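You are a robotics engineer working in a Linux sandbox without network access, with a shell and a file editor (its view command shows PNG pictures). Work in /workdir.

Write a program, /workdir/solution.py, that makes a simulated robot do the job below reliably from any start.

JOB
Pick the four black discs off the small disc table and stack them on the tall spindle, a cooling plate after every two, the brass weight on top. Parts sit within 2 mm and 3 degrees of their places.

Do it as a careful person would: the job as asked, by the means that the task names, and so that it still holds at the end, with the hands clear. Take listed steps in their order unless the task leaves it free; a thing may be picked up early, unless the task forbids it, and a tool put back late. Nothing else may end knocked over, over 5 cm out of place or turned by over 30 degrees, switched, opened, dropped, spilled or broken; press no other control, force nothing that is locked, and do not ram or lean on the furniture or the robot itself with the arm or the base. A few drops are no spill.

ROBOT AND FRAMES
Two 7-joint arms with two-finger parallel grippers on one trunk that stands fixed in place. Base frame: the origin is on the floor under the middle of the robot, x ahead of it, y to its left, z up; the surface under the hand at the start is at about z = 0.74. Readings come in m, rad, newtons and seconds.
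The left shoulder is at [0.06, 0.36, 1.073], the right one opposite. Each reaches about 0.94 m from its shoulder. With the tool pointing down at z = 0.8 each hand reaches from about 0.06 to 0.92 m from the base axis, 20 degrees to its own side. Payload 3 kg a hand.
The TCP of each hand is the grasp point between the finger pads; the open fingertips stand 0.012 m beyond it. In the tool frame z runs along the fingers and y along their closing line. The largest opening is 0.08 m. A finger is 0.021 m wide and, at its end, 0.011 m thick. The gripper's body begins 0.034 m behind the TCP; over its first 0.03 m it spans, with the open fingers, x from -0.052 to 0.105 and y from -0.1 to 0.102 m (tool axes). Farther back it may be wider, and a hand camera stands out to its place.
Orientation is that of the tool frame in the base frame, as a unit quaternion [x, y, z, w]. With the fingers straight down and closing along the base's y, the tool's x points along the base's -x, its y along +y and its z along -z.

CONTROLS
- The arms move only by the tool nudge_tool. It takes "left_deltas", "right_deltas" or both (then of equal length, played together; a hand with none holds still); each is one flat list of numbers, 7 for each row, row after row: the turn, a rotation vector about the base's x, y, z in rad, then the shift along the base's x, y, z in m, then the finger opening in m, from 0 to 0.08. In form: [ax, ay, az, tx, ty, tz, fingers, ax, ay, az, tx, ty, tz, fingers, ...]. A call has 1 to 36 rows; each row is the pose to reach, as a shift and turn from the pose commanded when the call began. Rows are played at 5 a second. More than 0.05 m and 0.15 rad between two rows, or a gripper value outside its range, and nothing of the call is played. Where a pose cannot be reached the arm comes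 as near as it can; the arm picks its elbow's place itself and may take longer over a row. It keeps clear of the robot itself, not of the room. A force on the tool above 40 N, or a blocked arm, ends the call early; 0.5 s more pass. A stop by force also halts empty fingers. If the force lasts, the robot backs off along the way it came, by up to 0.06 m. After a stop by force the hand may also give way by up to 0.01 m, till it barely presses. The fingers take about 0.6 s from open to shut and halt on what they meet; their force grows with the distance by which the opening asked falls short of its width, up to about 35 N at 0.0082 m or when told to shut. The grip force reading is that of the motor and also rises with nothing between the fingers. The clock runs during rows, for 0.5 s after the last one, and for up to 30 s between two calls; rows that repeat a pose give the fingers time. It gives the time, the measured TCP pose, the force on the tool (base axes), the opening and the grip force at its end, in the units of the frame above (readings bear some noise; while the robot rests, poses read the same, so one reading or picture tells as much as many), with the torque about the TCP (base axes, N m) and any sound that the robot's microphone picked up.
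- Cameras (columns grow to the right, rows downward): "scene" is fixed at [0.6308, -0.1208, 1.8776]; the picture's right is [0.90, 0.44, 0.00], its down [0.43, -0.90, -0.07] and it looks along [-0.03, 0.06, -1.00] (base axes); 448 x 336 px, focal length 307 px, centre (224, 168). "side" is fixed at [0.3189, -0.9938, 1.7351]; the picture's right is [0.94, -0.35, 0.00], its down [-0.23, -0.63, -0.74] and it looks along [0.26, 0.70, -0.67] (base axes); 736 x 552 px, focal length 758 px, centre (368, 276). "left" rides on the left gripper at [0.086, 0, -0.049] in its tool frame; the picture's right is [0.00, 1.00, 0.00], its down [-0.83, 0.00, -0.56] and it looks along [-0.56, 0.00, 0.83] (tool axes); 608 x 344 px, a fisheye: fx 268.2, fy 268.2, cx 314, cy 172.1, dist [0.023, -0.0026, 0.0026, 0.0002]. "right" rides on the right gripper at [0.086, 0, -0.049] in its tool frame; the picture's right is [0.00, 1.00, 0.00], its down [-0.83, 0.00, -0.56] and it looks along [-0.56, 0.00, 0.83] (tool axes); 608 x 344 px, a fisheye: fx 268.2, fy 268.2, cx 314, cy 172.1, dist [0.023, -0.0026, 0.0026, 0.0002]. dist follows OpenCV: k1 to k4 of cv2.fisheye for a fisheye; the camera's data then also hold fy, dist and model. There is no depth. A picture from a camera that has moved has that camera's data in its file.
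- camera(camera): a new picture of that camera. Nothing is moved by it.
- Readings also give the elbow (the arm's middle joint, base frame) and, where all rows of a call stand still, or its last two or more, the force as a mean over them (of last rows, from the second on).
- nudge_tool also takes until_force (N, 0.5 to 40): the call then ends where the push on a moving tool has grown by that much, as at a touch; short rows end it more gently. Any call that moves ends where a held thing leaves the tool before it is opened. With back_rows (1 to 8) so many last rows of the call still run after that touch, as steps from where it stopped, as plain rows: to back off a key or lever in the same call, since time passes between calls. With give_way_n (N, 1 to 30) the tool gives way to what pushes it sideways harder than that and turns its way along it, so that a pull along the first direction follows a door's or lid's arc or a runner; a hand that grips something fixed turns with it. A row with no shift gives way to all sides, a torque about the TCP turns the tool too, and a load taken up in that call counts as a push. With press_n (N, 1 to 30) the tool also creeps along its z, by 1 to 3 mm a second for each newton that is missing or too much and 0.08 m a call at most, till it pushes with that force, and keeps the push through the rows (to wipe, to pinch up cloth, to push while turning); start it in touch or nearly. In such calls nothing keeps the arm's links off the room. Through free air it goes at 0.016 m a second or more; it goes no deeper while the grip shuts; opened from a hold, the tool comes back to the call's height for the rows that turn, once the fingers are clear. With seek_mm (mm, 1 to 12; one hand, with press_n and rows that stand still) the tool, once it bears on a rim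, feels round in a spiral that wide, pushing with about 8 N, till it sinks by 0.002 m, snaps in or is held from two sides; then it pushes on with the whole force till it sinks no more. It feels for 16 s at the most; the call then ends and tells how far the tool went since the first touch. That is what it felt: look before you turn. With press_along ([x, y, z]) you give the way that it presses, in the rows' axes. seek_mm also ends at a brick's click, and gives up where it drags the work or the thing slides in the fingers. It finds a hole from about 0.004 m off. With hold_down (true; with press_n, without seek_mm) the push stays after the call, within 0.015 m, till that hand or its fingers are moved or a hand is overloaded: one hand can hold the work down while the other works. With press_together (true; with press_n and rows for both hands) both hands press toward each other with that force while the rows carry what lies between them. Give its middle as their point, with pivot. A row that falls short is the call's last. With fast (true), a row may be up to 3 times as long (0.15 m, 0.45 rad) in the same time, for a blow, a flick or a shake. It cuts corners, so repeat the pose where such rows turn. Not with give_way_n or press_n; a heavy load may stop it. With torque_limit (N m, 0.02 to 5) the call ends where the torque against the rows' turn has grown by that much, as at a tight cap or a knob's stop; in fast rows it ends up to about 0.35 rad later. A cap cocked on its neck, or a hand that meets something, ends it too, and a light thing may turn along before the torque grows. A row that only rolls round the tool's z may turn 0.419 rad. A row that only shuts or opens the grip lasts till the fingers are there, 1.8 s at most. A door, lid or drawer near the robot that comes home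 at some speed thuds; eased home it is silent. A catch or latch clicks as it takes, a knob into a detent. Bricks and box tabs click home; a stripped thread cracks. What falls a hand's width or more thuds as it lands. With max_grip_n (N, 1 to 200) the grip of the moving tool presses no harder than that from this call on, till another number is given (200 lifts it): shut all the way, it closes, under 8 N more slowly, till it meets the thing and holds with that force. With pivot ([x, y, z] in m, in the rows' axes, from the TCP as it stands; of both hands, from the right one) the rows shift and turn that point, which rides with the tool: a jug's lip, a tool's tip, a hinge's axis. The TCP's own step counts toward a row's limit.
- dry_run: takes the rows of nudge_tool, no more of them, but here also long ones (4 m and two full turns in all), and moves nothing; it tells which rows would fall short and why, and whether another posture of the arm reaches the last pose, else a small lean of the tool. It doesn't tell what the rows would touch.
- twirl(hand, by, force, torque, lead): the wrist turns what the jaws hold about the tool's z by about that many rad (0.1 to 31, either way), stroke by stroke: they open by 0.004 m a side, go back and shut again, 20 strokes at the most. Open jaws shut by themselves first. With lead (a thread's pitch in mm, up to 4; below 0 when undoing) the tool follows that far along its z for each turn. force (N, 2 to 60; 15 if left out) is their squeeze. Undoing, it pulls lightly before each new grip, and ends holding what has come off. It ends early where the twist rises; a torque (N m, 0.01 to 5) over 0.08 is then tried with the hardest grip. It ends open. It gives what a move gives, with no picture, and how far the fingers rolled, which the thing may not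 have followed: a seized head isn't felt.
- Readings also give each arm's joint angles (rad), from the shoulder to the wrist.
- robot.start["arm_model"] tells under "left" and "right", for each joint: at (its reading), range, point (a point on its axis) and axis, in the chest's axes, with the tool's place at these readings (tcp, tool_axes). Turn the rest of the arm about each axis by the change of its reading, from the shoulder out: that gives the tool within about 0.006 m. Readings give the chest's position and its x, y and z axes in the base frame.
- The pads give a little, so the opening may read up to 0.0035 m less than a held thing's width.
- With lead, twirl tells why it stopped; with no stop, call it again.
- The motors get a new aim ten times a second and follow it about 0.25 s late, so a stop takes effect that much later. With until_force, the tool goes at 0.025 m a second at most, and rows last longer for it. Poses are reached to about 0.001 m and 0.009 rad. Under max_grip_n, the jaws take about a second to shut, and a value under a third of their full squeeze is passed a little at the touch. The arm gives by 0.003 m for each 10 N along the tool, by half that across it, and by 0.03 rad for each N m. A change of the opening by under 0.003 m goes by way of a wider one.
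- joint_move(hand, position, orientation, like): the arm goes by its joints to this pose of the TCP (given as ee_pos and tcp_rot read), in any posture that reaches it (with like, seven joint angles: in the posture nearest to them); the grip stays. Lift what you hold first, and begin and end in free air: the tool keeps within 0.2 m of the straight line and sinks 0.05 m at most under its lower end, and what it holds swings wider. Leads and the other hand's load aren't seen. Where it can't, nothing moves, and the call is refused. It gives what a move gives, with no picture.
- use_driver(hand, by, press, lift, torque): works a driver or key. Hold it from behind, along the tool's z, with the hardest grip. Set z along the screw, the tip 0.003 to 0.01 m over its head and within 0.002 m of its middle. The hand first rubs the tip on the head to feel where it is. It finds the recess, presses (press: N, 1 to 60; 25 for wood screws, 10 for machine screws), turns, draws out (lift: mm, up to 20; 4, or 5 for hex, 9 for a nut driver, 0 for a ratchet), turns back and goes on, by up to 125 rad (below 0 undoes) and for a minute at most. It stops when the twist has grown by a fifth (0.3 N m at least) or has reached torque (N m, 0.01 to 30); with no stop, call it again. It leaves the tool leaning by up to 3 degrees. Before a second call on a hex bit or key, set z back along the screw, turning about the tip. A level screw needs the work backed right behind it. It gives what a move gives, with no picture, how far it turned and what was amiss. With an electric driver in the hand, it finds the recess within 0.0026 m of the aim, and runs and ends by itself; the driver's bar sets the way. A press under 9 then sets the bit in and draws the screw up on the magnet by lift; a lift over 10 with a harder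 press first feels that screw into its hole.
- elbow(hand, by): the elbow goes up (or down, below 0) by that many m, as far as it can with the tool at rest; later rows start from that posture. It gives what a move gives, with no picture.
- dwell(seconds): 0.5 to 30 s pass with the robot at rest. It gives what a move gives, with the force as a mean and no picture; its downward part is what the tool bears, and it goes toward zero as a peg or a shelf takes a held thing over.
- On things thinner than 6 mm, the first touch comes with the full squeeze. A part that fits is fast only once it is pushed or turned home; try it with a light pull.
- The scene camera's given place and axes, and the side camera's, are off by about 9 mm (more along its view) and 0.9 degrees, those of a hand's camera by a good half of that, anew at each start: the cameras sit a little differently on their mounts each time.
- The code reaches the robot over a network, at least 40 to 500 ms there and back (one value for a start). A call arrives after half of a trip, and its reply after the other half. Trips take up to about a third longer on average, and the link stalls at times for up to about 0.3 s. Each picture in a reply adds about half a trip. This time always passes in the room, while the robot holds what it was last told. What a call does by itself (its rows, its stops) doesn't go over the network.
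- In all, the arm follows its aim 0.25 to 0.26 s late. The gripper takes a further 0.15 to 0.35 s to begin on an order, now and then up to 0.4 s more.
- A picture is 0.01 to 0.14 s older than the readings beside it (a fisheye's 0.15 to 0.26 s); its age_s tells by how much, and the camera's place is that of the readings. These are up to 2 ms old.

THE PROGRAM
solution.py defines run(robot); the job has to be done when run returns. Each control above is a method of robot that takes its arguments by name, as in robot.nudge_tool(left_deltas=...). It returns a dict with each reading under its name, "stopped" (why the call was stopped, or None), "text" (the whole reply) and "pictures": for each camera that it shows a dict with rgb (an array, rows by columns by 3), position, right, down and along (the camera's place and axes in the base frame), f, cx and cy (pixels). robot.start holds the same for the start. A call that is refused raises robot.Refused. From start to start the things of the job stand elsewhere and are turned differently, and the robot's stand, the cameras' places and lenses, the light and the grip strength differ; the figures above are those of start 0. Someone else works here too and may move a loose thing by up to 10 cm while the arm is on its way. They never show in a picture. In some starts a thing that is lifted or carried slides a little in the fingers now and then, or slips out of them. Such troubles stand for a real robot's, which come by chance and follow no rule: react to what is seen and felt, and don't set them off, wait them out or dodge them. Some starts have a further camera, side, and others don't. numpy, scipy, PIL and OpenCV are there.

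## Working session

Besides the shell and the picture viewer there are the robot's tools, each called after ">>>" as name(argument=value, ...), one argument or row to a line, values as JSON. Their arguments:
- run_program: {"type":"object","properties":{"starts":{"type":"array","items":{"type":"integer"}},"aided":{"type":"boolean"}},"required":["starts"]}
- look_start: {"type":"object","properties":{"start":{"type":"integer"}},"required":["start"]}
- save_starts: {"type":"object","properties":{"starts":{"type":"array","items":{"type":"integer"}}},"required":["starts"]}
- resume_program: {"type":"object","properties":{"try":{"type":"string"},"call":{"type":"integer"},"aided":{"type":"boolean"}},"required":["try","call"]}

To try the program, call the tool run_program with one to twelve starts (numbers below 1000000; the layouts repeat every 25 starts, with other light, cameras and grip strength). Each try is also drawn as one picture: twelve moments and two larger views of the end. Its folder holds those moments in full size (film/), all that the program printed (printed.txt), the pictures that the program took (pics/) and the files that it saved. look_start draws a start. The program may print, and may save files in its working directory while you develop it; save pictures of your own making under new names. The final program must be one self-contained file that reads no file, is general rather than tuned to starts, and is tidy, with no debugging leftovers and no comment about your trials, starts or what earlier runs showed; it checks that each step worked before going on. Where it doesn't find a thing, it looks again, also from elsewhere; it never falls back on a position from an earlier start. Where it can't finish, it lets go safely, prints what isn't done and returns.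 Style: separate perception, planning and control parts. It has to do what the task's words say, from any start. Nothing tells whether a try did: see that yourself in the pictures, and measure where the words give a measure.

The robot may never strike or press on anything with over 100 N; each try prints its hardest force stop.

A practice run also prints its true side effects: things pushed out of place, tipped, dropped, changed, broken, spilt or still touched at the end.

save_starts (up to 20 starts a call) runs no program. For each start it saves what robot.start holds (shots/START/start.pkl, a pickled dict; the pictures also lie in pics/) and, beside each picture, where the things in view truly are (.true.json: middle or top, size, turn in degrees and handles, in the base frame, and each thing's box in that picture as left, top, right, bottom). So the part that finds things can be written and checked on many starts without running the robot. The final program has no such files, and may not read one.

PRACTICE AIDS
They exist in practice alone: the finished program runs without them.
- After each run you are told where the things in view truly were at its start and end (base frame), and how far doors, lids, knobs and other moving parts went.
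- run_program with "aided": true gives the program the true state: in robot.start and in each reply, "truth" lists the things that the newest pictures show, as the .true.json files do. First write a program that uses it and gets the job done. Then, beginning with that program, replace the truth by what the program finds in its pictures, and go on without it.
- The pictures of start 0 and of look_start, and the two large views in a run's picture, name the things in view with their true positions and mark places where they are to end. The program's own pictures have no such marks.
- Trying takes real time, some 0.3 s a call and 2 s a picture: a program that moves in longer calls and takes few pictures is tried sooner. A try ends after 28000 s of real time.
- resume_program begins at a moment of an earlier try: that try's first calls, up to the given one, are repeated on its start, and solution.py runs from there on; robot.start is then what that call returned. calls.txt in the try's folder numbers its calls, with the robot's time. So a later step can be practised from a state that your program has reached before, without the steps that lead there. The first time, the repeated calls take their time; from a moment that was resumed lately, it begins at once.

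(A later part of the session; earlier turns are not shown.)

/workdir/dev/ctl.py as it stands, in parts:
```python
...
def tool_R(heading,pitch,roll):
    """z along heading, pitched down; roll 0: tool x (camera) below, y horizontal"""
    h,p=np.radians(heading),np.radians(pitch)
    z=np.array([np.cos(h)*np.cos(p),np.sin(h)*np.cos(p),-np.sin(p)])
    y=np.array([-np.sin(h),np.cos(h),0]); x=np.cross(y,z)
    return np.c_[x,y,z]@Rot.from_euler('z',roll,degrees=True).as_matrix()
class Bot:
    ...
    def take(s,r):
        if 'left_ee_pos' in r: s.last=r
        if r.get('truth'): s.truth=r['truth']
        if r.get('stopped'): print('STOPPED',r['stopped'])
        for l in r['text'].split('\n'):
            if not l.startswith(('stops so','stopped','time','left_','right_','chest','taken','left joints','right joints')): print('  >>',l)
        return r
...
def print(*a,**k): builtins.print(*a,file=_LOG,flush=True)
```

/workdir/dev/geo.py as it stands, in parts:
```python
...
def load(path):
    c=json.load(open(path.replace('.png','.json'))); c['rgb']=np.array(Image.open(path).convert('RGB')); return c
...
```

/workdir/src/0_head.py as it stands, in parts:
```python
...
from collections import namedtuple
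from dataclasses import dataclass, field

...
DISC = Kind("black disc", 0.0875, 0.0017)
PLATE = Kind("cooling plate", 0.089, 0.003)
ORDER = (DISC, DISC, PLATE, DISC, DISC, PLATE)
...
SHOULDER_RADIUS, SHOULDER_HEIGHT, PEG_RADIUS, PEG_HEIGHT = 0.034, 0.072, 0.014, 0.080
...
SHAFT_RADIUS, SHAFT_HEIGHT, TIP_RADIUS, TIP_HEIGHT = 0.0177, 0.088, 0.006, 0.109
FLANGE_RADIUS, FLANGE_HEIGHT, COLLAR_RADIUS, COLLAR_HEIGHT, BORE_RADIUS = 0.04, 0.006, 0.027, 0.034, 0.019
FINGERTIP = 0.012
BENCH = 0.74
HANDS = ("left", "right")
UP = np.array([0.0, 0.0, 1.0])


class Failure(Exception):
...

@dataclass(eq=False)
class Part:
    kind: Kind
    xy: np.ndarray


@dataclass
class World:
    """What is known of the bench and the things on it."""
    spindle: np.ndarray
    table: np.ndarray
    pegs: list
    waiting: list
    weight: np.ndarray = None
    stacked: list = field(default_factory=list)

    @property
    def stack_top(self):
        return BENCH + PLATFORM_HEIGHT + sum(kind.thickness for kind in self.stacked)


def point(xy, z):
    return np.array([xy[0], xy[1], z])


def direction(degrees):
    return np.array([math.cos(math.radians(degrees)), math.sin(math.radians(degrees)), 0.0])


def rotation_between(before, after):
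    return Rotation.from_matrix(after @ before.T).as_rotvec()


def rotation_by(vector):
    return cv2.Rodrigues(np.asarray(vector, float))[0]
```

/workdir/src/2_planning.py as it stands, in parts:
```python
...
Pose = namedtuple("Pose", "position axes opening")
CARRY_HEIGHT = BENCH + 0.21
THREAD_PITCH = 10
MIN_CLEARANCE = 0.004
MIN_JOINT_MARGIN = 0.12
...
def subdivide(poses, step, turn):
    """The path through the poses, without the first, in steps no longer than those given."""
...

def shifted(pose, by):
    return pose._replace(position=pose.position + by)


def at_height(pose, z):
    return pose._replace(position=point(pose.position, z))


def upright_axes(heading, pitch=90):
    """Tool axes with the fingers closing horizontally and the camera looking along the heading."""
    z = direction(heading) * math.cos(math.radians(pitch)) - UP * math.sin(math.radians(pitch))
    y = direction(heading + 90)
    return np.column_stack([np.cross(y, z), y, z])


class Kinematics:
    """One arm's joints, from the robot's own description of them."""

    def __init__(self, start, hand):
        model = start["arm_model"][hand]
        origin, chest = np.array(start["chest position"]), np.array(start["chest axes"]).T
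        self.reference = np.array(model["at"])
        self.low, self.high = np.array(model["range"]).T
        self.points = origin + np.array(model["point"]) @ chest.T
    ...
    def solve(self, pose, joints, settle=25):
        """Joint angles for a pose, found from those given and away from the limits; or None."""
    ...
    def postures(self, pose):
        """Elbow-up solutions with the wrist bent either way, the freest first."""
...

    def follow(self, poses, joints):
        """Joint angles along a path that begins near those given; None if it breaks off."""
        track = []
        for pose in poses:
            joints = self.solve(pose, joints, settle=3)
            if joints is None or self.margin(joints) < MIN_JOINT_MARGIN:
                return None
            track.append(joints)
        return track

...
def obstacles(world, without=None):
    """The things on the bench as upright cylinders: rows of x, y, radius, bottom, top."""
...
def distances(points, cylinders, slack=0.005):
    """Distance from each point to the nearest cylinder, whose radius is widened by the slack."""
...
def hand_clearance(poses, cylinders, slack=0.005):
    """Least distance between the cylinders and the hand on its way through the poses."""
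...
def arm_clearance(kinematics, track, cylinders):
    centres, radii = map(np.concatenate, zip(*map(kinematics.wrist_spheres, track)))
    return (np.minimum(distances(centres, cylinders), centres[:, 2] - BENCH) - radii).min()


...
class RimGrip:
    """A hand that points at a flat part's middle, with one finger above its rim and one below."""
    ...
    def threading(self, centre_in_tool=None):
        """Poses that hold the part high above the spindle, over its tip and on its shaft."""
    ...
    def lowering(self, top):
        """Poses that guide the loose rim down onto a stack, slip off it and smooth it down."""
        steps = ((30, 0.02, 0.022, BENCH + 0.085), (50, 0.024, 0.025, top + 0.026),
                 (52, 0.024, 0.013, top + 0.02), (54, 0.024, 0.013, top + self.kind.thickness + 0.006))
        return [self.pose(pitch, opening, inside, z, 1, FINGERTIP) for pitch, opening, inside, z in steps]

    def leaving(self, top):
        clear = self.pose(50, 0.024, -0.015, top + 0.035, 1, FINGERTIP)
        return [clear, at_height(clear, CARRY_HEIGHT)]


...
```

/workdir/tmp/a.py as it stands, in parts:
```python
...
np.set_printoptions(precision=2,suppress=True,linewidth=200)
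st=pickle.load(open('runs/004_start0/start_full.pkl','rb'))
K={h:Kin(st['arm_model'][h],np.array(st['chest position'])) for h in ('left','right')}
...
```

```bash
cd /workdir && ls runs runs/010_start0 && cat runs/010_start0/calls.txt | head -8 | cut -c1-200 && grep -n "" runs/010_start0/log.txt | sed -e 's/ q \[.*//; s/ T \[[^]]*\]//; s/  */ /g' | sed -n 3,48p | cut -c1-170
```

```text
runs:
002_start1
004_start0
005_start0
006_start0
007_start0
008_start0
009_start0
010_start0
011_start0

runs/010_start0:
calls.txt
film
film.png
log.txt
pics
printed.txt
solution.py
1 4.1 s nudge_tool
2 8.3 s joint_move
3 10.3 s nudge_tool
4 11.6 s nudge_tool
5 13.1 s nudge_tool
6 14.4 s nudge_tool
7 15.8 s nudge_tool
8 17.3 s nudge_tool
3:left jmove t 8.3 [0.4797 0.0414 0.9403]
4:left t 10.3 at [0.4784 0.0425 0.8286] err [-1.2 1.7 -0. ] 0.3 F [-1.0, -0.2, 0.7] op 0.0471 0.0
5:left t 11.6 at [0.5111 0.0515 0.828 ] err [-0.3 -0.9 0.7] 0.4 F [-0.2, -0.2, -0.4] op 0.0471 0.1
6: TRUTH [0.579, 0.077, 0.813] tilt 0 [0.812, 0.814] in tool [-0.0005 -0.0105 0.0733]
7:left t 13.1 at [0.5121 0.0527 0.8319] err [0.7 0.3 4.6] 1.7 F [-0.1, -0.3, 5.9] op 0.0039 34.3
8: TRUTH [0.583, 0.078, 0.817] tilt 10 [0.797, 0.838] in tool [ 0.0004 -0.0094 0.0762]
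9:left t 14.4 at [0.5125 0.0533 0.8469] err [ 1.1 0.9 -0.4] 0.7 F [1.4, 0.5, 2.7] op 0.0013 34.2
10: TRUTH [0.58, 0.078, 0.823] tilt 19 [0.786, 0.859] in tool [ 0.0002 -0.0013 0.0757]
11:left t 15.8 at [0.5103 0.0534 0.8713] err [-1.1 1. -1. ] 0.1 F [-0.1, 0.7, 0.7] op 0.0008 34.6
12:left t 17.3 at [0.5127 0.0526 0.9294] err [ 1.3 0.2 -0.6] 0.1 F [0.0, 0.2, -0.3] op 0.0008 35.2
13: TRUTH [0.581, 0.078, 0.911] tilt 14 [0.883, 0.938] in tool [-0.0005 0.0001 0.0752]
14:left t 20.6 at [ 0.5045 -0.159 0.8742] err [-1.2 -0.7 1. ] 0.2 F [-0.4, -0.8, 0.2] op 0.0008 34.8
15: TRUTH [0.579, -0.146, 0.86] tilt 10 [0.84, 0.881] in tool [0.0003 0.0008 0.0769]
16:left t 21.5 at [ 0.5056 -0.157 0.8741] err [0.4 0.3 0.9] 0.1 F [-0.7, 0.4, -0.5] op 0.0008 35.4
17: TRUTH [0.579, -0.144, 0.86] tilt 10 [0.839, 0.88] in tool [0. 0.0008 0.0759]
18:left t 23.7 at [ 0.5038 -0.1575 0.8355] err [-1.4 -0.2 -0.7] 0.2 F [-2.6, 0.2, 1.6] op 0.0008 34.7
19: TRUTH [0.578, -0.145, 0.823] tilt 10 [0.803, 0.843] in tool [ 0.0007 -0.0008 0.0763]
20:left t 25.1 at [ 0.5061 -0.1581 0.836 ] err [ 0.9 -0.8 -0.2] 0.1 F [0.4, 0.4, -0.6] op 0.0121 0.0
21: TRUTH [0.578, -0.145, 0.817] tilt 11 [0.795, 0.839] in tool [-0.0005 0.0061 0.0753]
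22:left t 27.1 at [ 0.4981 -0.1569 0.8227] err [-0.2 1.1 0.4] 0.3 F [0.3, 0.0, 0.2] op 0.02 0.1
23: TRUTH [0.578, -0.145, 0.802] tilt 12 [0.778, 0.826] in tool [ 0.0021 -0.0221 0.0804]
24:left t 28.7 at [ 0.4991 -0.1584 0.8142] err [ 1.2 -0.3 -0. ] 0.3 F [0.5, 0.7, -0.7] op 0.0241 0.1
25: TRUTH [0.578, -0.145, 0.802] tilt 12 [0.778, 0.826] in tool [ 0.0006 -0.0383 0.0713]
26:left t 29.8 at [ 0.4972 -0.1577 0.8074] err [-1.6 0.3 -0.4] 0.1 F [-0.4, -0.4, -0.5] op 0.0241 0.1
27: TRUTH [0.578, -0.145, 0.783] tilt 9 [0.765, 0.801] in tool [ 0.0017 -0.0384 0.0762]
28:left t 31.0 at [ 0.4997 -0.156 0.8017] err [-0.1 1.8 0.2] 0.2 F [-0.8, -0.3, -0.7] op 0.0241 0.3
29: TRUTH [0.578, -0.145, 0.781] tilt 7 [0.767, 0.796] in tool [ 0.0026 -0.0474 0.0665]
30:left t 32.1 at [ 0.4945 -0.1582 0.7986] err [ 0.6 0.6 -0.2] 0.2 F [0.2, 0.0, 0.1] op 0.0243 0.0
31: TRUTH [0.578, -0.145, 0.775] tilt 0 [0.774, 0.776] in tool [ 0.0015 -0.0506 0.0717]
32:left t 33.2 at [ 0.4868 -0.1605 0.7967] err [-1.2 -0.6 0.6] 0.2 F [0.4, 0.3, -0.3] op 0.0243 0.1
33: TRUTH [0.578, -0.145, 0.775] tilt 0 [0.774, 0.776] in tool [ 0.0006 -0.0593 0.0742]
34:left t 34.5 at [ 0.4897 -0.1604 0.7861] err [ 1.6 -0.5 0.7] 0.3 F [0.0, -0.2, 0.5] op 0.0243 0.0
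35: TRUTH [0.578, -0.145, 0.775] tilt 0 [0.774, 0.776] in tool [-0.0001 -0.0649 0.0628]
36:left t 36.0 at [ 0.454 -0.165 0.9184] err [ 1.9 1.2 -0.3] 0.2 F [0.6, 0.6, 0.3] op 0.0399 0.0
37:[([0.578, -0.145, 0.775], 0)]
38:left t 39.7 at [0.4975 0.2271 0.8289] err [ 1. 0.9 -0.1] 0.3 F [-1.1, -1.1, -0.3] op 0.0529 0.0
39:left t 41.1 at [0.5239 0.2453 0.8281] err [ 0. -0.1 1.1] 0.4 F [1.1, -0.3, -0.3] op 0.0529 0.2
40: TRUTH [0.579, 0.284, 0.813] tilt 0 [0.812, 0.814] in tool [-0.0001 -0.0208 0.0658]
41:left t 42.4 at [0.5237 0.2453 0.8312] err [-0.2 -0.1 4.2] 1.4 F [-0.9, 0.1, 7.9] op 0.0077 34.7
42: TRUTH [0.584, 0.287, 0.817] tilt 11 [0.794, 0.841] in tool [ 0.0005 -0.0227 0.0712]
43:left t 43.7 at [0.5229 0.246 0.8471] err [-1. 0.6 0.1] 0.2 F [-0.4, 0.4, 0.6] op 0.0007 35.3
44: TRUTH [0.581, 0.285, 0.823] tilt 20 [0.781, 0.864] in tool [ 0.0014 -0.0011 0.074 ]
45:left t 45.0 at [0.5236 0.2457 0.8723] err [-0.3 0.3 0.3] 0.1 F [-0.4, 0.5, 0.4] op 0.0007 34.8
46:left t 46.6 at [0.5239 0.2456 0.9298] err [ 0. 0.2 -0.2] 0.3 F [-0.4, -0.2, 0.1] op 0.0007 34.6
47: TRUTH [0.582, 0.286, 0.912] tilt 14 [0.882, 0.942] in tool [0.0001 0.0004 0.073 ]
48:left t 51.0 at [ 0.5082 -0.158 0.8736] err [ 0.4 -0.7 0.5] 0.1 F [0.8, 0.4, -0.3] op 0.0007 35.4
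```

```bash
cd /workdir && cat > src/3_rig.py <<'E'
# ----------------------------------------------------------------------------
# Control
# ----------------------------------------------------------------------------

class Rig:
    """The robot's controls, with the pose that each hand was last told to take."""

    def __init__(self, robot):
        self.robot, self.reading = robot, robot.start
        self.arms = {hand: Kinematics(robot.start, hand) for hand in HANDS}
        self.aim = {hand: self.pose(hand) for hand in HANDS}

    def pose(self, hand):
        return Pose(np.array(self.reading[f"{hand}_ee_pos"]),
                    Rotation.from_quat(self.reading[f"{hand}_tcp_rot"]).as_matrix(),
                    min(self.reading[f"{hand}_opening"], MAX_OPENING))

    def joints(self, hand):
        return np.array(self.reading[f"{hand}_joint angles"])

    def force(self, hand):
        return np.array(self.reading[f"{hand}_contact_force"])

    def grip_force(self, hand):
        return self.reading[f"{hand}_finger_force"]

    def _deltas(self, hand, poses):
        start = self.aim[hand]
        return {f"{hand}_deltas": [
            float(value) for pose in poses
            for value in (*rotation_between(start.axes, pose.axes), *(pose.position - start.position),
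                          np.clip(pose.opening, 0, MAX_OPENING))]}

    def move(self, hand, poses, step=0.04, turn=0.12, **limits):
        """Go through the poses in straight lines; False if the hand is stopped or falls short."""
        path = subdivide([self.aim[hand], *poses], step, turn)
        for first in range(0, len(path), 24):
            rows = path[first:first + 24]
            self.reading = self.robot.nudge_tool(**self._deltas(hand, rows), **limits)
            reached = self.pose(hand)
            if self.reading["stopped"] or not is_near(reached, rows[-1], 0.012, 0.1):
                shut = self.aim[hand].opening == 0 and rows[-1].opening == 0
                self.aim[hand] = reached._replace(opening=0) if shut else reached
                return False
            self.aim[hand] = rows[-1]
        return True

    def set_fingers(self, hand, opening):
        return self.move(hand, [self.aim[hand]._replace(opening=opening)])

    def can_follow(self, hand, poses):
        """Whether the robot expects to reach all these poses from where it stands."""
        return not self.robot.dry_run(**self._deltas(hand, poses)).get(f"{hand} hand would fall short")

    def swing(self, hand, pose, posture):
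        """Go by the joints to a pose in free air; False if the robot finds no way."""
        try:
            self.reading = self.robot.joint_move(
                hand=hand, position=pose.position.tolist(), like=posture.tolist(),
                orientation=Rotation.from_matrix(pose.axes).as_quat().tolist())
        except self.robot.Refused:
            return False
        arrived = not self.reading["stopped"] and is_near(self.pose(hand), pose, 0.012, 0.1)
        self.aim[hand] = (pose if arrived else self.pose(hand))._replace(opening=self.aim[hand].opening)
        return arrived

    def picture(self, camera):
        self.reading = {**self.reading, **self.robot.camera(camera=camera)}
        return self.reading["pictures"][camera]


E
python3 - <<'E'
import re
p='/workdir/src/0_head.py'; s=open(p).read()
s=s.replace("FINGERTIP = 0.012\n","FINGERTIP, MAX_OPENING = 0.012, 0.08\n"); open(p,'w').write(s)
p='/workdir/src/2_planning.py'; s=open(p).read()
s=s.replace('''def shifted(pose, by):''','''def is_near(a, b, distance, angle):
    return (np.linalg.norm(a.position - b.position) < distance
            and np.linalg.norm(rotation_between(a.axes, b.axes)) < angle)


def shifted(pose, by):''')
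open(p,'w').write(s)
E
cat > dev/harness.py <<'E'

# ======== development harness ========
import builtins, time as _time, pickle as _pickle, traceback as _tb
np.set_printoptions(precision=4, suppress=True, linewidth=220)
_LOG = open('log.txt', 'w')
def log(*a): builtins.print(*a, file=_LOG, flush=True)
def _f(v, k=3): return '(' + ' '.join(('%.' + str(k) + 'f') % x for x in v) + ')'
class Spy:
    def __init__(s, robot):
        s._r = robot; s.start = robot.start; s.Refused = robot.Refused; s.n = 0; s.truth = robot.start.get('truth'); s.last = robot.start; s.w = None
    def near(s, p, word=''):
        ts = [t for t in s.truth or [] if word in t['name']]
        return min(ts, key=lambda t: np.linalg.norm(np.array(t['centre'])[:len(p)] - p)) if ts else None
    def __getattr__(s, name):
        def call(**kw):
            s.n += 1
            try: r = getattr(s._r, name)(**kw)
            except s._r.Refused as e:
                log(s.n, name, 'REFUSED', str(e)[:300]); raise
            if r.get('truth'): s.truth = r['truth']
            if 'left_ee_pos' in r: s.last = r
            h = kw.get('hand') or ('left' if 'left_deltas' in kw else 'right')
            if name == 'camera': log(s.n, 'cam', kw['camera'])
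            elif name == 'dry_run':
                bad = {k: v for k, v in r.items() if 'short' in k}
                log(s.n, 'dry', h, str(bad)[:300])
            else:
                p = np.array(r[h + '_ee_pos']); R = Rotation.from_quat(r[h + '_tcp_rot']).as_matrix()
                line = '%d %s%s t%.0f %s p%.0f F%s o%.1f g%.0f' % (s.n, h[0], name[0], r['time'], _f(p), -np.degrees(np.arcsin(np.clip(R[2, 2], -1, 1))), _f(r[h + '_contact_force'], 0), 1e3 * r[h + '_opening'], r[h + '_finger_force'])
                t = s.near(p + 0.06 * R[:, 2])
                if t and np.linalg.norm(np.array(t['centre']) - p) < 0.15:
                    line += ' |%s %s t%s in%s' % (t['name'][:5], _f(t['centre']), t['tilt'], _f(1e3 * R.T @ (np.array(t['centre']) - p), 0))
                if r.get('stopped'): line += ' STOP ' + r['stopped'][:110]
                for l in r['text'].split('\n'):
                    if not l.startswith(('stops so', 'stopped', 'time', 'left_', 'right_', 'chest', 'taken', 'left joints', 'right joints')) and l.strip(): line += ' >>' + l[:200]
                log(line)
            t = s.near(np.zeros(2), 'brass')
            if t:
                w = np.array(t['centre'])
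                if s.w is not None and np.linalg.norm(w - s.w) > 0.01 and abs(w[2] - 0.757) < 0.002 and abs(s.w[2] - 0.757) < 0.002: log('   WEIGHT MOVED', s.w, w)
                s.w = w
            return r
        return call
def true_world(spy):
    T = spy.truth
    D = sorted([np.array(t['centre'][:2]) for t in T if t['name'] == 'black disc'], key=tuple); P = sorted([np.array(t['centre'][:2]) for t in T if 'plate' in t['name']], key=tuple)
    W = [np.array(t['centre'][:2]) for t in T if 'brass' in t['name']]
    parts = [Part(DISC, d) for d in D] + [Part(PLATE, p) for p in P]
    for p, n in zip(parts, 'BADCFE'): p.n = n
    return World(D[0] + (-.0005, -.222), np.mean(D, 0), D + P, parts, W[0] if W else None)
E
cat > dev/build.sh <<'E'
#!/bin/bash
cd /workdir; cat src/0_head.py $(ls src/[1-9]*.py) "$@" > solution.py
E
chmod +x dev/build.sh
cat > tmp/e5.py <<'E'
def scoop(g, style):
    name = style[0]; under = BENCH + SHOULDER_HEIGHT - 0.004
    _, p, op, al = style[:4]
    beside = g.pose(p, op, -0.028, under, -1, al); around = g.pose(p, op, 0, under, -1, al)
    free = g.pose(20, 0, 0.016, BENCH + SHOULDER_HEIGHT + 0.046, 1, 0)
    if name == 'static': mid = [around._replace(opening=0)]
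    else:
        p2, z2 = style[4:]
        lifted = g.pose(p2, op, 0.001, z2, -1, al)
        mid = [lifted, lifted._replace(opening=0)]
    return [at_height(beside, CARRY_HEIGHT), beside, around] + mid + [free, at_height(free, CARRY_HEIGHT)]
def run(robot):
    spy = Spy(robot); rig = Rig(spy); w = true_world(spy); parts = {p.n: p for p in w.waiting}
    rig.move('right', [Pose(np.array([0.6, -0.5, 1.05]), upright_axes(60, 60), 0.08)])
    first = True
    for n, hd, style, err in (('B', 20, ('static', 50, 0.046, -0.008), (0, 0)), ('A', 35, ('scoop', 52, 0.044, -0.008, 42, 0.822), (0.004, 0)),
                         ('C', 45, ('static', 43, 0.074, -0.008), (-0.004, 0)), ('D', 45, ('scoop', 55, 0.04, -0.006, 40, 0.826), (0, 0.004))):
        log('---', n, style)
        g = RimGrip(DISC, parts[n].xy, hd, -1); path = scoop(g, style)
        log('clear', hand_clearance(path, obstacles(w, parts[n])))
        if first:
            hi = at_height(path[0], 1.02); q = rig.arms['left'].solve(hi, [0.9, 0.6, 0, 2.2, -2., 0.9, -1.9]); rig.swing('left', hi, q); first = False
        rig.move('left', [path[0]]); rig.can_follow('left', path)
        rig.move('left', path[1:3], until_force=6)
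        for p in path[3:]: rig.move('left', [p], step=0.01 if p.position[2] < 0.9 else 0.03, turn=0.08); spy.camera(camera='scene') if p is path[-1] else None
        t = RimGrip(DISC, w.spindle + err, 10, -1); me = rig.aim['left']
        off = me.axes.T @ (np.array(spy.near(me.position + 0.07 * me.axes[:, 2])['centre']) - me.position)
        if np.linalg.norm(off) > 0.1: log('LOST'); continue
        th = t.threading(off)
        rig.move('left', th[:2]); rig.move('left', th[2:], until_force=6)
        rig.set_fingers('left', 0.012)
        for p in t.lowering(w.stack_top): rig.move('left', [p], step=0.008, turn=0.1)
        rig.move('left', t.leaving(w.stack_top)); w.stacked.append(DISC); w.waiting.remove(parts[n])
        spy.camera(camera='scene'); log([(t['centre'], t['tilt']) for t in spy.truth if np.linalg.norm(t['centre'][:2] - w.spindle) < 0.05])
E
python3 - <<'E'
exec(open('/workdir/src/0_head.py').read()+open('/workdir/src/2_planning.py').read())
exec(open('/workdir/dev/ctl.py').read().split('class Bot')[0])
print(tool_R(20,30,-90)); print(RimGrip(DISC,np.zeros(2),20,-1).pose(30,0,0,0,1,0).axes)
E
dev/build.sh dev/harness.py tmp/e5.py
```

```text
[[ 0.342  -0.4698  0.8138]
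 [-0.9397 -0.171   0.2962]
 [-0.     -0.866  -0.5   ]]
[[ 0.342  -0.4698  0.8138]
 [-0.9397 -0.171   0.2962]
 [ 0.     -0.866  -0.5   ]]
```

>>> run_program(
  starts=[0],
  aided=true,
)

```text
start 0: the program ran to its end; ended at 134 s after 68 calls; force stops 0; side effects: none; picture: runs/012_start0/film.png
truly, at the start (base frame, m): black disc middle [0.579, 0.284, 0.813], turned -90.0 degrees; black disc middle [0.579, 0.077, 0.813], turned -90.0 degrees; small cooling plate middle [0.786, -0.13, 0.813], turned -90.0 degrees; black disc middle [0.786, 0.284, 0.813], turned -90.0 degrees; black disc middle [0.786, 0.077, 0.813], turned -90.0 degrees; small cooling plate middle [0.786, -0.34, 0.813], turned -90.0 degrees; brass ring weight middle [0.66, -0.035, 0.757], turned -172.0 degrees
truly, at the end (base frame, m): black disc middle [0.578, -0.145, 0.776], turned -116.0 degrees; black disc middle [0.578, -0.145, 0.775], turned -96.0 degrees; small cooling plate middle [0.786, -0.13, 0.813], turned -90.0 degrees; black disc middle [0.578, -0.145, 0.778], turned -128.0 degrees; black disc middle [0.578, -0.145, 0.78], turned -128.0 degrees; small cooling plate middle [0.786, -0.34, 0.813], turned -90.0 degrees; brass ring weight middle [0.66, -0.035, 0.757], turned -172.0 degrees
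```

```bash
cd /workdir && cat $(ls -d runs/*|tail -1)/log.txt | grep -v " cam " | cut -c1-210
```

```text
1 rn t3 (0.600 -0.501 1.050) p60 F(1 0 0) o79.7 g0
--- B ('static', 50, 0.046, -0.008)
clear 0.01040097838350708
2 lj t8 (0.492 0.046 1.020) p50 F(0 -0 0) o80.1 g0
3 ln t9 (0.492 0.046 0.950) p50 F(-1 -0 1) o46.1 g0
4 dry left {}
5 ln t16 (0.519 0.054 0.818) p50 F(-0 -0 -0) o46.1 g0 |black (0.579 0.077 0.813) t0 in(-1 -46 45)
6 ln t18 (0.519 0.053 0.825) p47 F(-1 -0 11) o23.6 g34 |black (0.582 0.077 0.816) t7 in(-1 -44 52)
7 ln t20 (0.511 0.052 0.858) p20 F(0 -0 0) o1.0 g35 |black (0.575 0.076 0.834) t20 in(-1 -0 72)
8 ln t22 (0.512 0.053 0.948) p20 F(-0 -0 -1) o1.0 g34 |black (0.574 0.078 0.924) t20 in(-2 -0 71)
10 ln t25 (0.507 -0.159 0.876) p10 F(-1 0 -0) o1.0 g35 |black (0.576 -0.146 0.863) t10 in(-0 1 72)
11 ln t27 (0.508 -0.159 0.836) p10 F(1 -0 0) o1.0 g35 |black (0.578 -0.145 0.825) t10 in(-2 -1 73)
12 ln t28 (0.508 -0.159 0.836) p10 F(-0 -0 0) o12.5 g0 |black (0.578 -0.145 0.818) t11 in(-2 5 74)
13 ln t30 (0.498 -0.158 0.823) p30 F(0 -1 0) o20.3 g0 |black (0.578 -0.145 0.802) t12 in(1 -22 80)
14 ln t33 (0.500 -0.157 0.800) p50 F(-0 0 -0) o24.5 g0 |black (0.578 -0.145 0.781) t7 in(1 -48 66)
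15 ln t34 (0.489 -0.160 0.795) p52 F(-0 0 0) o24.4 g0 |black (0.578 -0.145 0.775) t0 in(1 -59 72)
16 ln t35 (0.489 -0.161 0.784) p54 F(-1 1 1) o24.4 g0 |black (0.578 -0.145 0.775) t0 in(0 -68 60)
17 ln t37 (0.460 -0.166 0.951) p50 F(0 -0 0) o24.4 g0
[([0.578, -0.145, 0.775], 0)]
--- A ('scoop', 52, 0.044, -0.008, 42, 0.822)
clear 0.007864552816116652
19 ln t40 (0.502 0.229 0.951) p52 F(0 0 0) o44.2 g0
20 dry left {}
21 ln t48 (0.526 0.246 0.814) p52 F(0 -1 -0) o44.2 g0 |black (0.579 0.284 0.813) t0 in(-1 -51 40)
22 ln t49 (0.526 0.246 0.833) p42 F(0 0 -0) o44.2 g0 |black (0.580 0.284 0.815) t4 in(0 -31 61)
23 ln t51 (0.526 0.248 0.835) p40 F(0 1 9) o11.9 g35 |black (0.585 0.287 0.818) t14 in(2 -32 65)
24 ln t53 (0.519 0.243 0.858) p20 F(-0 -0 -0) o0.5 g35 |black (0.578 0.282 0.832) t20 in(2 1 75)
25 ln t54 (0.521 0.243 0.950) p20 F(-0 -0 -1) o0.5 g36 |black (0.579 0.282 0.924) t20 in(2 1 74)
27 ln t58 (0.508 -0.157 0.877) p10 F(-1 -0 -0) o0.5 g35 |black (0.580 -0.145 0.863) t10 in(0 1 74)
28 ln t61 (0.507 -0.157 0.838) p10 F(-0 0 2) o0.5 g35 |black (0.580 -0.145 0.827) t9 in(1 -1 75) STOP stopped in row 1 (left hand): the force on the tool changed by as much as was asked; the commanded pose now 
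29 ln t62 (0.508 -0.156 0.838) p10 F(-1 0 -1) o11.9 g1 |black (0.578 -0.145 0.817) t13 in(2 8 73)
30 ln t64 (0.505 -0.159 0.822) p30 F(-1 1 -0) o19.8 g0 |black (0.578 -0.145 0.804) t13 in(-1 -22 73)
31 ln t66 (0.506 -0.159 0.803) p50 F(-2 -1 0) o24.3 g1 |black (0.579 -0.145 0.775) t0 in(-1 -39 69)
32 ln t68 (0.495 -0.160 0.798) p53 F(0 0 -0) o23.9 g0 |black (0.578 -0.145 0.775) t0 in(-1 -53 70)
33 ln t69 (0.494 -0.160 0.785) p54 F(0 1 0) o23.9 g0 |black (0.578 -0.145 0.775) t0 in(-0 -63 58)
34 ln t71 (0.467 -0.165 0.951) p50 F(1 0 -0) o23.9 g0
[([0.578, -0.145, 0.776], 0), ([0.578, -0.145, 0.775], 0)]
--- C ('static', 43, 0.074, -0.008)
clear 0.0027800375529100085
36 ln t75 (0.728 0.224 0.950) p43 F(-1 -2 2) o73.9 g0
37 dry left {}
38 ln t82 (0.745 0.246 0.829) p43 F(0 0 -0) o73.9 g0 |black (0.786 0.284 0.813) t0 in(2 -27 52)
39 ln t83 (0.748 0.247 0.837) p41 F(2 3 12) o15.6 g35 |black (0.792 0.289 0.820) t17 in(2 -27 57)
40 ln t85 (0.738 0.234 0.858) p20 F(1 0 -1) o1.4 g35 |black (0.782 0.275 0.835) t20 in(2 0 65)
41 ln t86 (0.737 0.232 0.950) p21 F(-0 -0 -1) o1.4 g35 |black (0.781 0.276 0.928) t21 in(0 -1 66)
43 ln t90 (0.512 -0.152 0.871) p10 F(-0 -0 1) o1.4 g35 |black (0.576 -0.143 0.859) t10 in(2 1 66)
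44 ln t92 (0.514 -0.153 0.838) p10 F(4 -3 0) o1.4 g35 |black (0.578 -0.144 0.826) t10 in(1 1 66)
45 ln t94 (0.514 -0.153 0.837) p10 F(-0 -0 -0) o12.3 g1 |black (0.578 -0.145 0.818) t12 in(2 8 67)
46 ln t96 (0.497 -0.159 0.821) p30 F(-0 0 -0) o20.3 g0 |black (0.578 -0.145 0.804) t12 in(-0 -27 79)
47 ln t98 (0.498 -0.159 0.804) p50 F(0 0 -0) o24.6 g0 |black (0.578 -0.145 0.775) t0 in(-0 -44 74)
48 ln t99 (0.487 -0.161 0.798) p53 F(0 0 -1) o24.5 g0 |black (0.578 -0.145 0.775) t0 in(-1 -59 74)
49 ln t101 (0.486 -0.160 0.786) p54 F(0 -0 0) o24.5 g0 |black (0.578 -0.145 0.775) t0 in(1 -69 64)
50 ln t102 (0.461 -0.165 0.948) p50 F(0 0 -0) o24.5 g0
[([0.578, -0.145, 0.776], 0), ([0.578, -0.145, 0.775], 0), ([0.578, -0.145, 0.778], 0)]
--- D ('scoop', 55, 0.04, -0.006, 40, 0.826)
clear -0.00021996244708999413
52 ln t106 (0.720 0.009 0.949) p55 F(0 -0 0) o40.5 g0
53 dry left {}
54 ln t113 (0.740 0.030 0.815) p55 F(0 -0 0) o40.5 g0 |black (0.786 0.077 0.813) t0 in(-1 -53 39)
55 ln t115 (0.739 0.030 0.838) p40 F(0 1 0) o40.5 g0 |black (0.789 0.079 0.816) t7 in(1 -28 68)
56 ln t116 (0.740 0.029 0.842) p39 F(0 2 7) o9.1 g35 |black (0.793 0.083 0.819) t16 in(-1 -30 73)
57 ln t118 (0.736 0.026 0.857) p20 F(1 0 -1) o1.3 g35 |black (0.789 0.080 0.829) t20 in(-1 0 80)
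58 ln t119 (0.737 0.026 0.949) p21 F(-0 -0 -0) o1.3 g36 |black (0.789 0.080 0.920) t21 in(-2 1 80)
60 ln t122 (0.502 -0.155 0.875) p10 F(-1 -1 -1) o1.3 g35 |black (0.580 -0.141 0.861) t10 in(-1 -1 80)
61 ln t125 (0.502 -0.158 0.841) p10 F(-2 -2 1) o1.3 g35 |black (0.579 -0.144 0.827) t10 in(-1 -0 80) STOP stopped in row 1 (left hand): the force on the tool changed by as much as was asked; the commanded pose 
62 ln t126 (0.504 -0.154 0.841) p10 F(0 1 0) o12.2 g0 |black (0.578 -0.145 0.821) t11 in(3 7 77)
63 ln t128 (0.500 -0.152 0.823) p30 F(-1 -0 1) o20.1 g0 |black (0.578 -0.145 0.807) t11 in(7 -25 76)
64 ln t129 (0.500 -0.151 0.808) p50 F(-2 0 -0) o24.2 g1 |black (0.578 -0.145 0.775) t0 in(8 -39 75)
65 ln t130 (0.489 -0.156 0.801) p52 F(0 -0 0) o24.0 g0 |black (0.578 -0.145 0.775) t0 in(6 -54 76)
66 ln t132 (0.490 -0.153 0.790) p54 F(0 -0 0) o24.0 g0 |black (0.578 -0.145 0.775) t0 in(8 -63 64)
67 ln t134 (0.460 -0.159 0.951) p50 F(0 -1 -0) o24.0 g0
[([0.578, -0.145, 0.776], 0), ([0.578, -0.145, 0.775], 0), ([0.578, -0.145, 0.778], 0), ([0.578, -0.145, 0.78], 0)]
```

```bash
cd /workdir && python3 - <<'E'
p='src/2_planning.py'; s=open(p).read()
head=s[:s.index('@dataclass\nclass RimGrip')]
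head=head.replace('''CARRY_HEIGHT = BENCH + 0.21
THREAD_PITCH = 10
''','''CARRY_HEIGHT, SWING_HEIGHT = BENCH + 0.21, BENCH + 0.29
PICK_PITCH, THREAD_PITCH = 51, 10
''').replace('''    """Tool axes with the fingers closing horizontally and the camera looking along the heading."""''','''    """Tool axes with the fingers closing horizontally, pitched down from the heading."""''')
head=head.replace('''class Kinematics:''','''def viewpoint(target, heading, elevation, distance):
    """The pose from which a hand's camera looks along a heading and down at a target."""
    axes = upright_axes(heading, elevation + CAMERA_LEAN)
    sight = upright_axes(heading, elevation)[:, 2]
    return Pose(target - distance * sight - axes @ CAMERA_IN_TOOL, axes, MAX_OPENING)


def post(hand, xy):
    """Where a hand watches a place on the bench from its own side, out of the other's way."""
    return viewpoint(point(xy, BENCH + 0.05), -80 * SIDE[hand], 45, 0.55)


def survey_poses(hand, middle):
    """Views of the bench from well-spread directions, which also reveal how the camera is mounted."""
    side = SIDE[hand]
    return [viewpoint(point(middle + (ahead, side * across), BENCH + 0.05), side * heading, elevation, distance)
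            for ahead, across, heading, elevation, distance in (
                (0, 0.2, 0, 70, 0.44), (0, 0.26, 40, 60, 0.38), (0, 0.12, -45, 60, 0.38), (0, 0.05, -95, 60, 0.44))]


class Kinematics:''')
head=head.replace('''    def follow(self, poses, joints):''','''    def upright_posture(self, pose):
        """The plain solution for a hand that points down; or None."""
        offset = pose.position - self.points[0]
        swing = math.atan2(offset[1], offset[0]) * np.sign(self.axes[0, 2])
        return self.solve(pose, [swing, 0.2, 0, 2.0, 0, 1.0, (self.low[6] + self.high[6]) / 2])

    def follow(self, poses, joints):''')
tail='''@dataclass
class RimGrip:
    """A hand that points at a flat part's middle, with one finger above its rim and one below."""
    kind: Kind
    xy: np.ndarray
    heading: float
    side: int

    def pose(self, pitch, opening, inside, z, finger, along):
        """The pose that puts a point of a finger's pad at a height, so far inside the rim.

        finger is 1 for the upper one and -1 for the lower; along is measured from the TCP.
        """
        forward, tilt = direction(self.heading), math.radians(pitch)
        tool_z = forward * math.cos(tilt) - UP * math.sin(tilt)
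        upward = forward * math.sin(tilt) + UP * math.cos(tilt)
        axes = np.column_stack([np.cross(self.side * upward, tool_z), self.side * upward, tool_z])
        target = point(self.xy, z) - (self.kind.radius - inside) * forward
        return Pose(target - finger * opening / 2 * upward - along * tool_z, axes, opening)

    def reaching(self):
        """Poses above the rim, beside it and around it, steep enough to clear the disc table."""
        beside, around = (self.pose(PICK_PITCH, 0.048, inside, BENCH + SHOULDER_HEIGHT - 0.004, -1, -0.008)
                          for inside in (-0.026, 0))
        return [at_height(beside, CARRY_HEIGHT), beside, around]

    def lifting(self):
        """Poses that ease the pinched part off its peg and raise it."""
        free = self.pose(20, 0, 0.015, BENCH + SHOULDER_HEIGHT + 0.046, 1, 0)
        return [free, at_height(free, CARRY_HEIGHT)]

    def threading(self, centre_in_tool=None):
        """Poses that hold the part high above the spindle, over its tip and on its shaft."""
        pose = self.pose(THREAD_PITCH, 0, 0, 0, 1, 0)
        if centre_in_tool is None:
            centre_in_tool = np.array([0, 0, self.kind.radius - 0.014])
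        pose = pose._replace(position=point(self.xy, 0) - pose.axes @ centre_in_tool)
        return [at_height(pose, CARRY_HEIGHT), shifted(pose, UP * (BENCH + TIP_HEIGHT + 0.015)),
                at_height(pose, BENCH + 0.098)]

    def lowering(self, top):
        """Poses that guide the loose rim down onto a stack, slip off it and smooth it down."""
        steps = ((30, 0.02, 0.022, BENCH + 0.085), (50, 0.024, 0.025, top + 0.026),
                 (52, 0.024, 0.013, top + 0.02), (54, 0.024, 0.013, top + self.kind.thickness + 0.006))
        return [self.pose(pitch, opening, inside, z, 1, FINGERTIP) for pitch, opening, inside, z in steps]

    def leaving(self, top):
        clear = self.pose(50, 0.024, -0.015, top + 0.035, 1, FINGERTIP)
        return [clear, at_height(clear, SWING_HEIGHT)]

    def picking(self):
        reaching = self.reaching()
        return [at_height(reaching[0], SWING_HEIGHT), *reaching, reaching[-1]._replace(opening=0), *self.lifting()]

    def placing(self, top):
        return self.threading() + self.lowering(top) + self.leaving(top)


Transfer = namedtuple("Transfer", "hand part source target posture")


def facing(kinematics, xy):
    offset = xy - kinematics.points[0, :2]
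    return math.degrees(math.atan2(offset[1], offset[0]))


def grip_options(kinematics, grip, bend, path_of, cylinders, count=3):
    """The best headings to one side of the arm's own direction, as (score, grip, posture)."""
    clear = []
    for turn in range(14, 100, 6):
        turned = replace(grip, heading=facing(kinematics, grip.xy) + bend * turn)
        if abs(turned.heading) < 100:
            clearance = hand_clearance(path_of(turned), cylinders)
            if clearance >= MIN_CLEARANCE:
                clear.append((min(clearance, 0.015) / 0.015 - abs(turn - 55) / 150, turned))
    options = []
    for score, turned in sorted(clear, key=lambda option: -option[0]):
        path = path_of(turned)
        for posture in kinematics.postures(path[0]):
            margin = kinematics_margin(kinematics, path, posture, cylinders)
            if margin:
                options.append((score + min(margin, 0.5) / 0.5, turned, posture))
                break
        if len(options) == count:
            break
    return options


def kinematics_margin(kinematics, path, posture, cylinders):
    """How far the joints stay from their limits along a path; 0 if the arm cannot follow it freely."""
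    track = kinematics.follow(subdivide(path, 0.08, 0.3), posture)
    if not track or arm_clearance(kinematics, track, cylinders) < 0:
        return 0
    return min(map(kinematics.margin, track))


def plan_transfers(world, kind, arms):
    """Yield ways to bring a waiting part of this kind to the spindle, the nearer arm's best first."""
    parts = [part for part in world.waiting if part.kind is kind]
    middle = np.mean([part.xy for part in parts], axis=0)
    top = world.stack_top
    for hand in nearest_first(arms, middle):
        kinematics, candidates = arms[hand], []
        for side, bend in itertools.product((1, -1), (1, -1)):
            targets = grip_options(kinematics, RimGrip(kind, world.spindle, 0, side), bend,
                                   lambda grip: grip.placing(top), obstacles(world, "stack"))
            for part in parts if targets else []:
                sources = grip_options(kinematics, RimGrip(kind, part.xy, 0, side), bend,
                                       RimGrip.picking, obstacles(world, part))
                candidates += [(min(a, b) + 0.3 * (a + b) - part.xy[0], Transfer(hand, part, source, target, posture))
                               for (a, source, posture), (b, target, _) in itertools.product(sources, targets)]
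        for _, transfer in sorted(candidates, key=lambda candidate: -candidate[0]):
            path = transfer.source.picking() + transfer.target.placing(top)
            if kinematics_margin(kinematics, path, transfer.posture, obstacles(world, transfer.part)):
                yield transfer


def nearest_first(arms, xy):
    return sorted(arms, key=lambda hand: np.linalg.norm(xy - arms[hand].points[0, :2]))


WEIGHT_GRIP_HEIGHT = COLLAR_HEIGHT - 0.001
WEIGHT_POINTS = np.array([point(radius * direction(angle), z - WEIGHT_GRIP_HEIGHT)
                          for angle in range(0, 360, 12)
                          for radius, z in ((FLANGE_RADIUS, FLANGE_HEIGHT), (COLLAR_RADIUS, COLLAR_HEIGHT / 2),
                                            (COLLAR_RADIUS, COLLAR_HEIGHT))])
WeightPick = namedtuple("WeightPick", "hand reaching lifting posture")


def way_out(world):
    """The sideways shift after which the weight can rise past whatever overhangs its flange."""
    cylinders, start = obstacles(world, "weight"), point(world.weight, BENCH + WEIGHT_GRIP_HEIGHT + 0.003)

    def clearance(a, b):
        points = np.vstack([WEIGHT_POINTS + place for place in np.linspace(a, b, 16)])
        return distances(points, cylinders, slack=0).min()

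    def score(shift):
        sliding = clearance(start + shift / 4, start + shift)
        rising = clearance(start + shift, start + shift + 0.1 * UP)
        return min(sliding, 0.004) + min(rising, 0.008) - 0.02 * np.linalg.norm(shift)

    return max([np.zeros(3)] + [length * direction(angle) for length in (0.02, 0.04, 0.06)
                                for angle in range(0, 360, 15)], key=score)


def weight_threading(world, axes, grip_offset):
    """Poses with the weight high above the spindle, over its tip and down on the stack.

    grip_offset leads from the middle of the weight's foot to the TCP.
    """
    return [Pose(point(world.spindle, z) + grip_offset, axes, 0)
            for z in (CARRY_HEIGHT - WEIGHT_GRIP_HEIGHT, BENCH + TIP_HEIGHT + 0.012, world.stack_top)]


def plan_weight_picks(world, arms):
    """Yield ways to take the weight by its collar from above, the nearer arm's best first."""
    cylinders, shift = obstacles(world, "weight"), way_out(world)
    for hand in nearest_first(arms, world.weight):
        kinematics, candidates = arms[hand], []
        for turn in range(-150, 151, 10):
            axes = upright_axes(facing(kinematics, world.weight) + turn)
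            around = Pose(point(world.weight, BENCH + WEIGHT_GRIP_HEIGHT), axes, 0.072)
            raised = shifted(around, 0.003 * UP)._replace(opening=0)
            reaching = [at_height(around, SWING_HEIGHT), at_height(around, BENCH + 0.14), around]
            lifting = [raised, shifted(raised, shift), at_height(shifted(raised, shift), CARRY_HEIGHT)]
            clearance = hand_clearance(reaching + [pose._replace(opening=0.054) for pose in lifting], cylinders, 0)
            if clearance > 0.002:
                candidates.append((min(clearance, 0.02) - abs(turn) * 1e-4, reaching, lifting))
        for _, reaching, lifting in sorted(candidates, key=lambda candidate: -candidate[0]):
            posture = kinematics.upright_posture(reaching[0])
            path = reaching + lifting + weight_threading(world, reaching[0].axes, WEIGHT_GRIP_HEIGHT * UP)
            if posture is not None and kinematics_margin(kinematics, path, posture, cylinders):
                yield WeightPick(hand, reaching, lifting, posture)


'''
open(p,'w').write(head+tail)
p='src/0_head.py'; s=open(p).read()
s=s.replace("from dataclasses import dataclass, field","from dataclasses import dataclass, field, replace")
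s=s.replace('HANDS = ("left", "right")\n','HANDS = ("left", "right")\nSIDE = {"left": 1, "right": -1}\nCAMERA_IN_TOOL, CAMERA_LEAN = np.array([0.086, 0.0, -0.049]), 34\n')
open(p,'w').write(s)
p='src/3_rig.py'; s=open(p).read()
s=s.replace('''                shut = self.aim[hand].opening == 0 and rows[-1].opening == 0
                self.aim[hand] = reached._replace(opening=0) if shut else reached
                return False
            self.aim[hand] = rows[-1]
        return True
''','''                self._resume_from(hand, reached, rows)
                return False
            self.aim[hand] = rows[-1]
        return True

    def _resume_from(self, hand, reached, rows):
        """After a touch the robot holds the nearest pose of its path, after other stops the one reached."""
        nearest = min(subdivide([self.aim[hand], *rows], 0.0003, 0.005), key=lambda pose: (
            np.linalg.norm(pose.position - reached.position)
            + 0.05 * np.linalg.norm(rotation_between(pose.axes, reached.axes))))
        on_path = "row's line" in (self.reading["stopped"] or "")
        self.aim[hand] = nearest if on_path else reached._replace(opening=nearest.opening)
''')
open(p,'w').write(s)
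E
cat > tmp/plan_test.py <<'E'
import sys,json,glob,pickle,time
exec(open('src/0_head.py').read()+open('src/2_planning.py').read())
st=pickle.load(open('runs/004_start0/start_full.pkl','rb'))
arms={h:Kinematics(st,h) for h in HANDS}
def truth_world(s):
    th={}
    for f in glob.glob(f'shots/{s}/pics/*.true.json'):
        for t in json.load(open(f))['things']: th[(t['name'],tuple(t['centre']))]=t
    D=sorted([np.array(k[1][:2]) for k in th if k[0]=='black disc'],key=tuple); P=sorted([np.array(k[1][:2]) for k in th if 'plate' in k[0]],key=tuple)
    W=[np.array(k[1][:2]) for k in th if 'brass' in k[0]][0]
    parts=[Part(DISC,d) for d in D]+[Part(PLATE,p) for p in P]
    for p,n in zip(parts,'BADCFE'): p.n=n
    return World(D[0]+(-.0005,-.222),np.mean(D,0),D+P,parts,W)
def plan_all(w):
    out=[]
    for kind in ORDER:
        t=next(plan_transfers(w,kind,arms),None)
        if t is None: out.append('NONE'); return out
        pk,pl=t.source.picking(),t.target.placing(w.stack_top)
        tr=arms[t.hand].follow(subdivide(pk+pl,.08,.3),t.posture)
        out.append('%s%s%+d %d>%d c%d/%d m%.1f'%(t.part.n,t.hand[0],t.source.side,t.source.heading,t.target.heading,1e3*hand_clearance(pk,obstacles(w,t.part)),1e3*hand_clearance(pl,obstacles(w,'stack')),min(map(arms[t.hand].margin,tr))))
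        w.waiting.remove(t.part); w.stacked.append(kind)
    p=next(plan_weight_picks(w,arms),None)
    out.append('NONE' if p is None else 'W%s %d c%d %s'%(p.hand[0],np.degrees(np.arctan2(*(-p.reaching[0].axes[1::-1,0]))),1e3*hand_clearance(p.reaching,obstacles(w,'weight'),0),np.round(way_out(w)[:2]*1e3)))
    return out
if __name__=='__main__':
  for s in map(int,sys.argv[1:]):
    t0=time.time(); out=plan_all(truth_world(s))
    print(s,'%.0fs'%(time.time()-t0),'|'.join(out),flush=True)
E
export OMP_NUM_THREADS=1; (python3 tmp/plan_test.py 0 2 4 7 9 13 > tmp/o1 2>&1 & python3 tmp/plan_test.py 1 3 8 11 23 24 > tmp/o2 2>&1; wait); cat tmp/o1 tmp/o2
```

```text
0 8s Bl+1 27>11 c10/17 m0.7|Al+1 47>11 c7/18 m0.5|Fr+1 57>78 c10/19 m0.6|Cl-1 -61>-58 c10/22 m0.2|NONE
2 9s Bl+1 24>8 c10/17 m0.6|Dl+1 33>8 c7/18 m1.0|Fr+1 57>98 c10/9 m0.7|Al-1 34>8 c8/22 m0.3|Cl-1 -62>-61 c10/18 m0.2|Er+1 62>98 c10/9 m0.7|Wr 21 c20 [0. 0.]
4 11s Bl+1 40>15 c10/17 m0.5|Dl+1 40>15 c7/18 m0.8|Fr+1 66>95 c10/18 m0.7|Al-1 64>15 c7/22 m0.4|Cl-1 -59>-60 c10/19 m0.3|Er+1 64>95 c10/24 m0.7|Wr 23 c28 [0. 0.]
7 9s Bl+1 40>15 c10/17 m0.5|Al-1 65>15 c7/18 m0.4|Fr+1 66>90 c10/19 m0.6|Cl-1 -59>-60 c10/19 m0.3|Dl+1 22>15 c6/24 m0.8|Er+1 64>90 c10/25 m0.6|NONE
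9 9s Bl+1 29>11 c10/17 m0.5|Dl+1 37>11 c7/18 m0.9|Fr+1 61>85 c10/14 m0.6|Al-1 52>11 c7/22 m0.4|Cl-1 -58>-58 c10/24 m0.2|Er+1 66>85 c10/14 m0.6|Wr 2 c30 [0. 0.]
13 10s Bl+1 29>11 c10/17 m0.5|Dl+1 37>11 c7/18 m0.9|Fr+1 61>85 c10/18 m0.6|Al-1 52>11 c7/22 m0.4|Cl-1 -58>-58 c10/24 m0.2|Er+1 -63>-26 c7/27 m0.6|Wr 86 c20 [0. 0.]
1 12s Bl+1 38>20 c10/17 m0.8|Al-1 -53>-61 c10/17 m0.5|Fr+1 64>84 c10/18 m0.8|Cl-1 -60>-61 c10/17 m0.5|Dl+1 42>20 c7/24 m0.8|El-1 -64>-61 c7/17 m0.5|Wr 4 c19 [0. 0.]
3 8s Bl+1 25>11 c10/17 m0.7|Al+1 31>11 c10/18 m0.6|Fr+1 53>54 c10/21 m0.5|Dl+1 32>11 c7/22 m0.6|Cl-1 -65>-64 c10/5 m0.4|Er+1 63>54 c10/27 m0.5|Wr -1 c20 [0. 0.]
8 8s Bl+1 24>8 c10/17 m0.6|Al-1 34>8 c9/18 m0.3|Fr+1 57>80 c10/18 m0.5|Cl-1 -62>-61 c10/18 m0.2|NONE
11 8s Bl+1 27>11 c10/17 m0.7|Al+1 47>11 c7/18 m0.5|Fr+1 57>78 c10/19 m0.6|Dl+1 34>11 c7/22 m0.8|Cl-1 -61>-58 c10/24 m0.2|Er+1 61>78 c10/25 m0.6|Wr 1 c30 [0. 0.]
23 8s Bl+1 20>6 c10/17 m0.7|Dl+1 29>6 c7/18 m0.9|Fr+1 53>81 c10/18 m0.5|Al-1 34>6 c8/22 m0.4|Cl-1 -66>-63 c10/6 m0.2|Er+1 64>81 c10/25 m0.5|Wr -67 c20 [0. 0.]
24 8s Bl-1 46>18 c10/17 m0.5|Al-1 -52>-57 c10/18 m0.3|Fr+1 -17>-17 c10/21 m0.7|Dl+1 44>18 c7/22 m0.7|Cl-1 -61>-57 c10/24 m0.3|El+1 47>18 c10/27 m0.7|Wr 26 c20 [0. 0.]
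```

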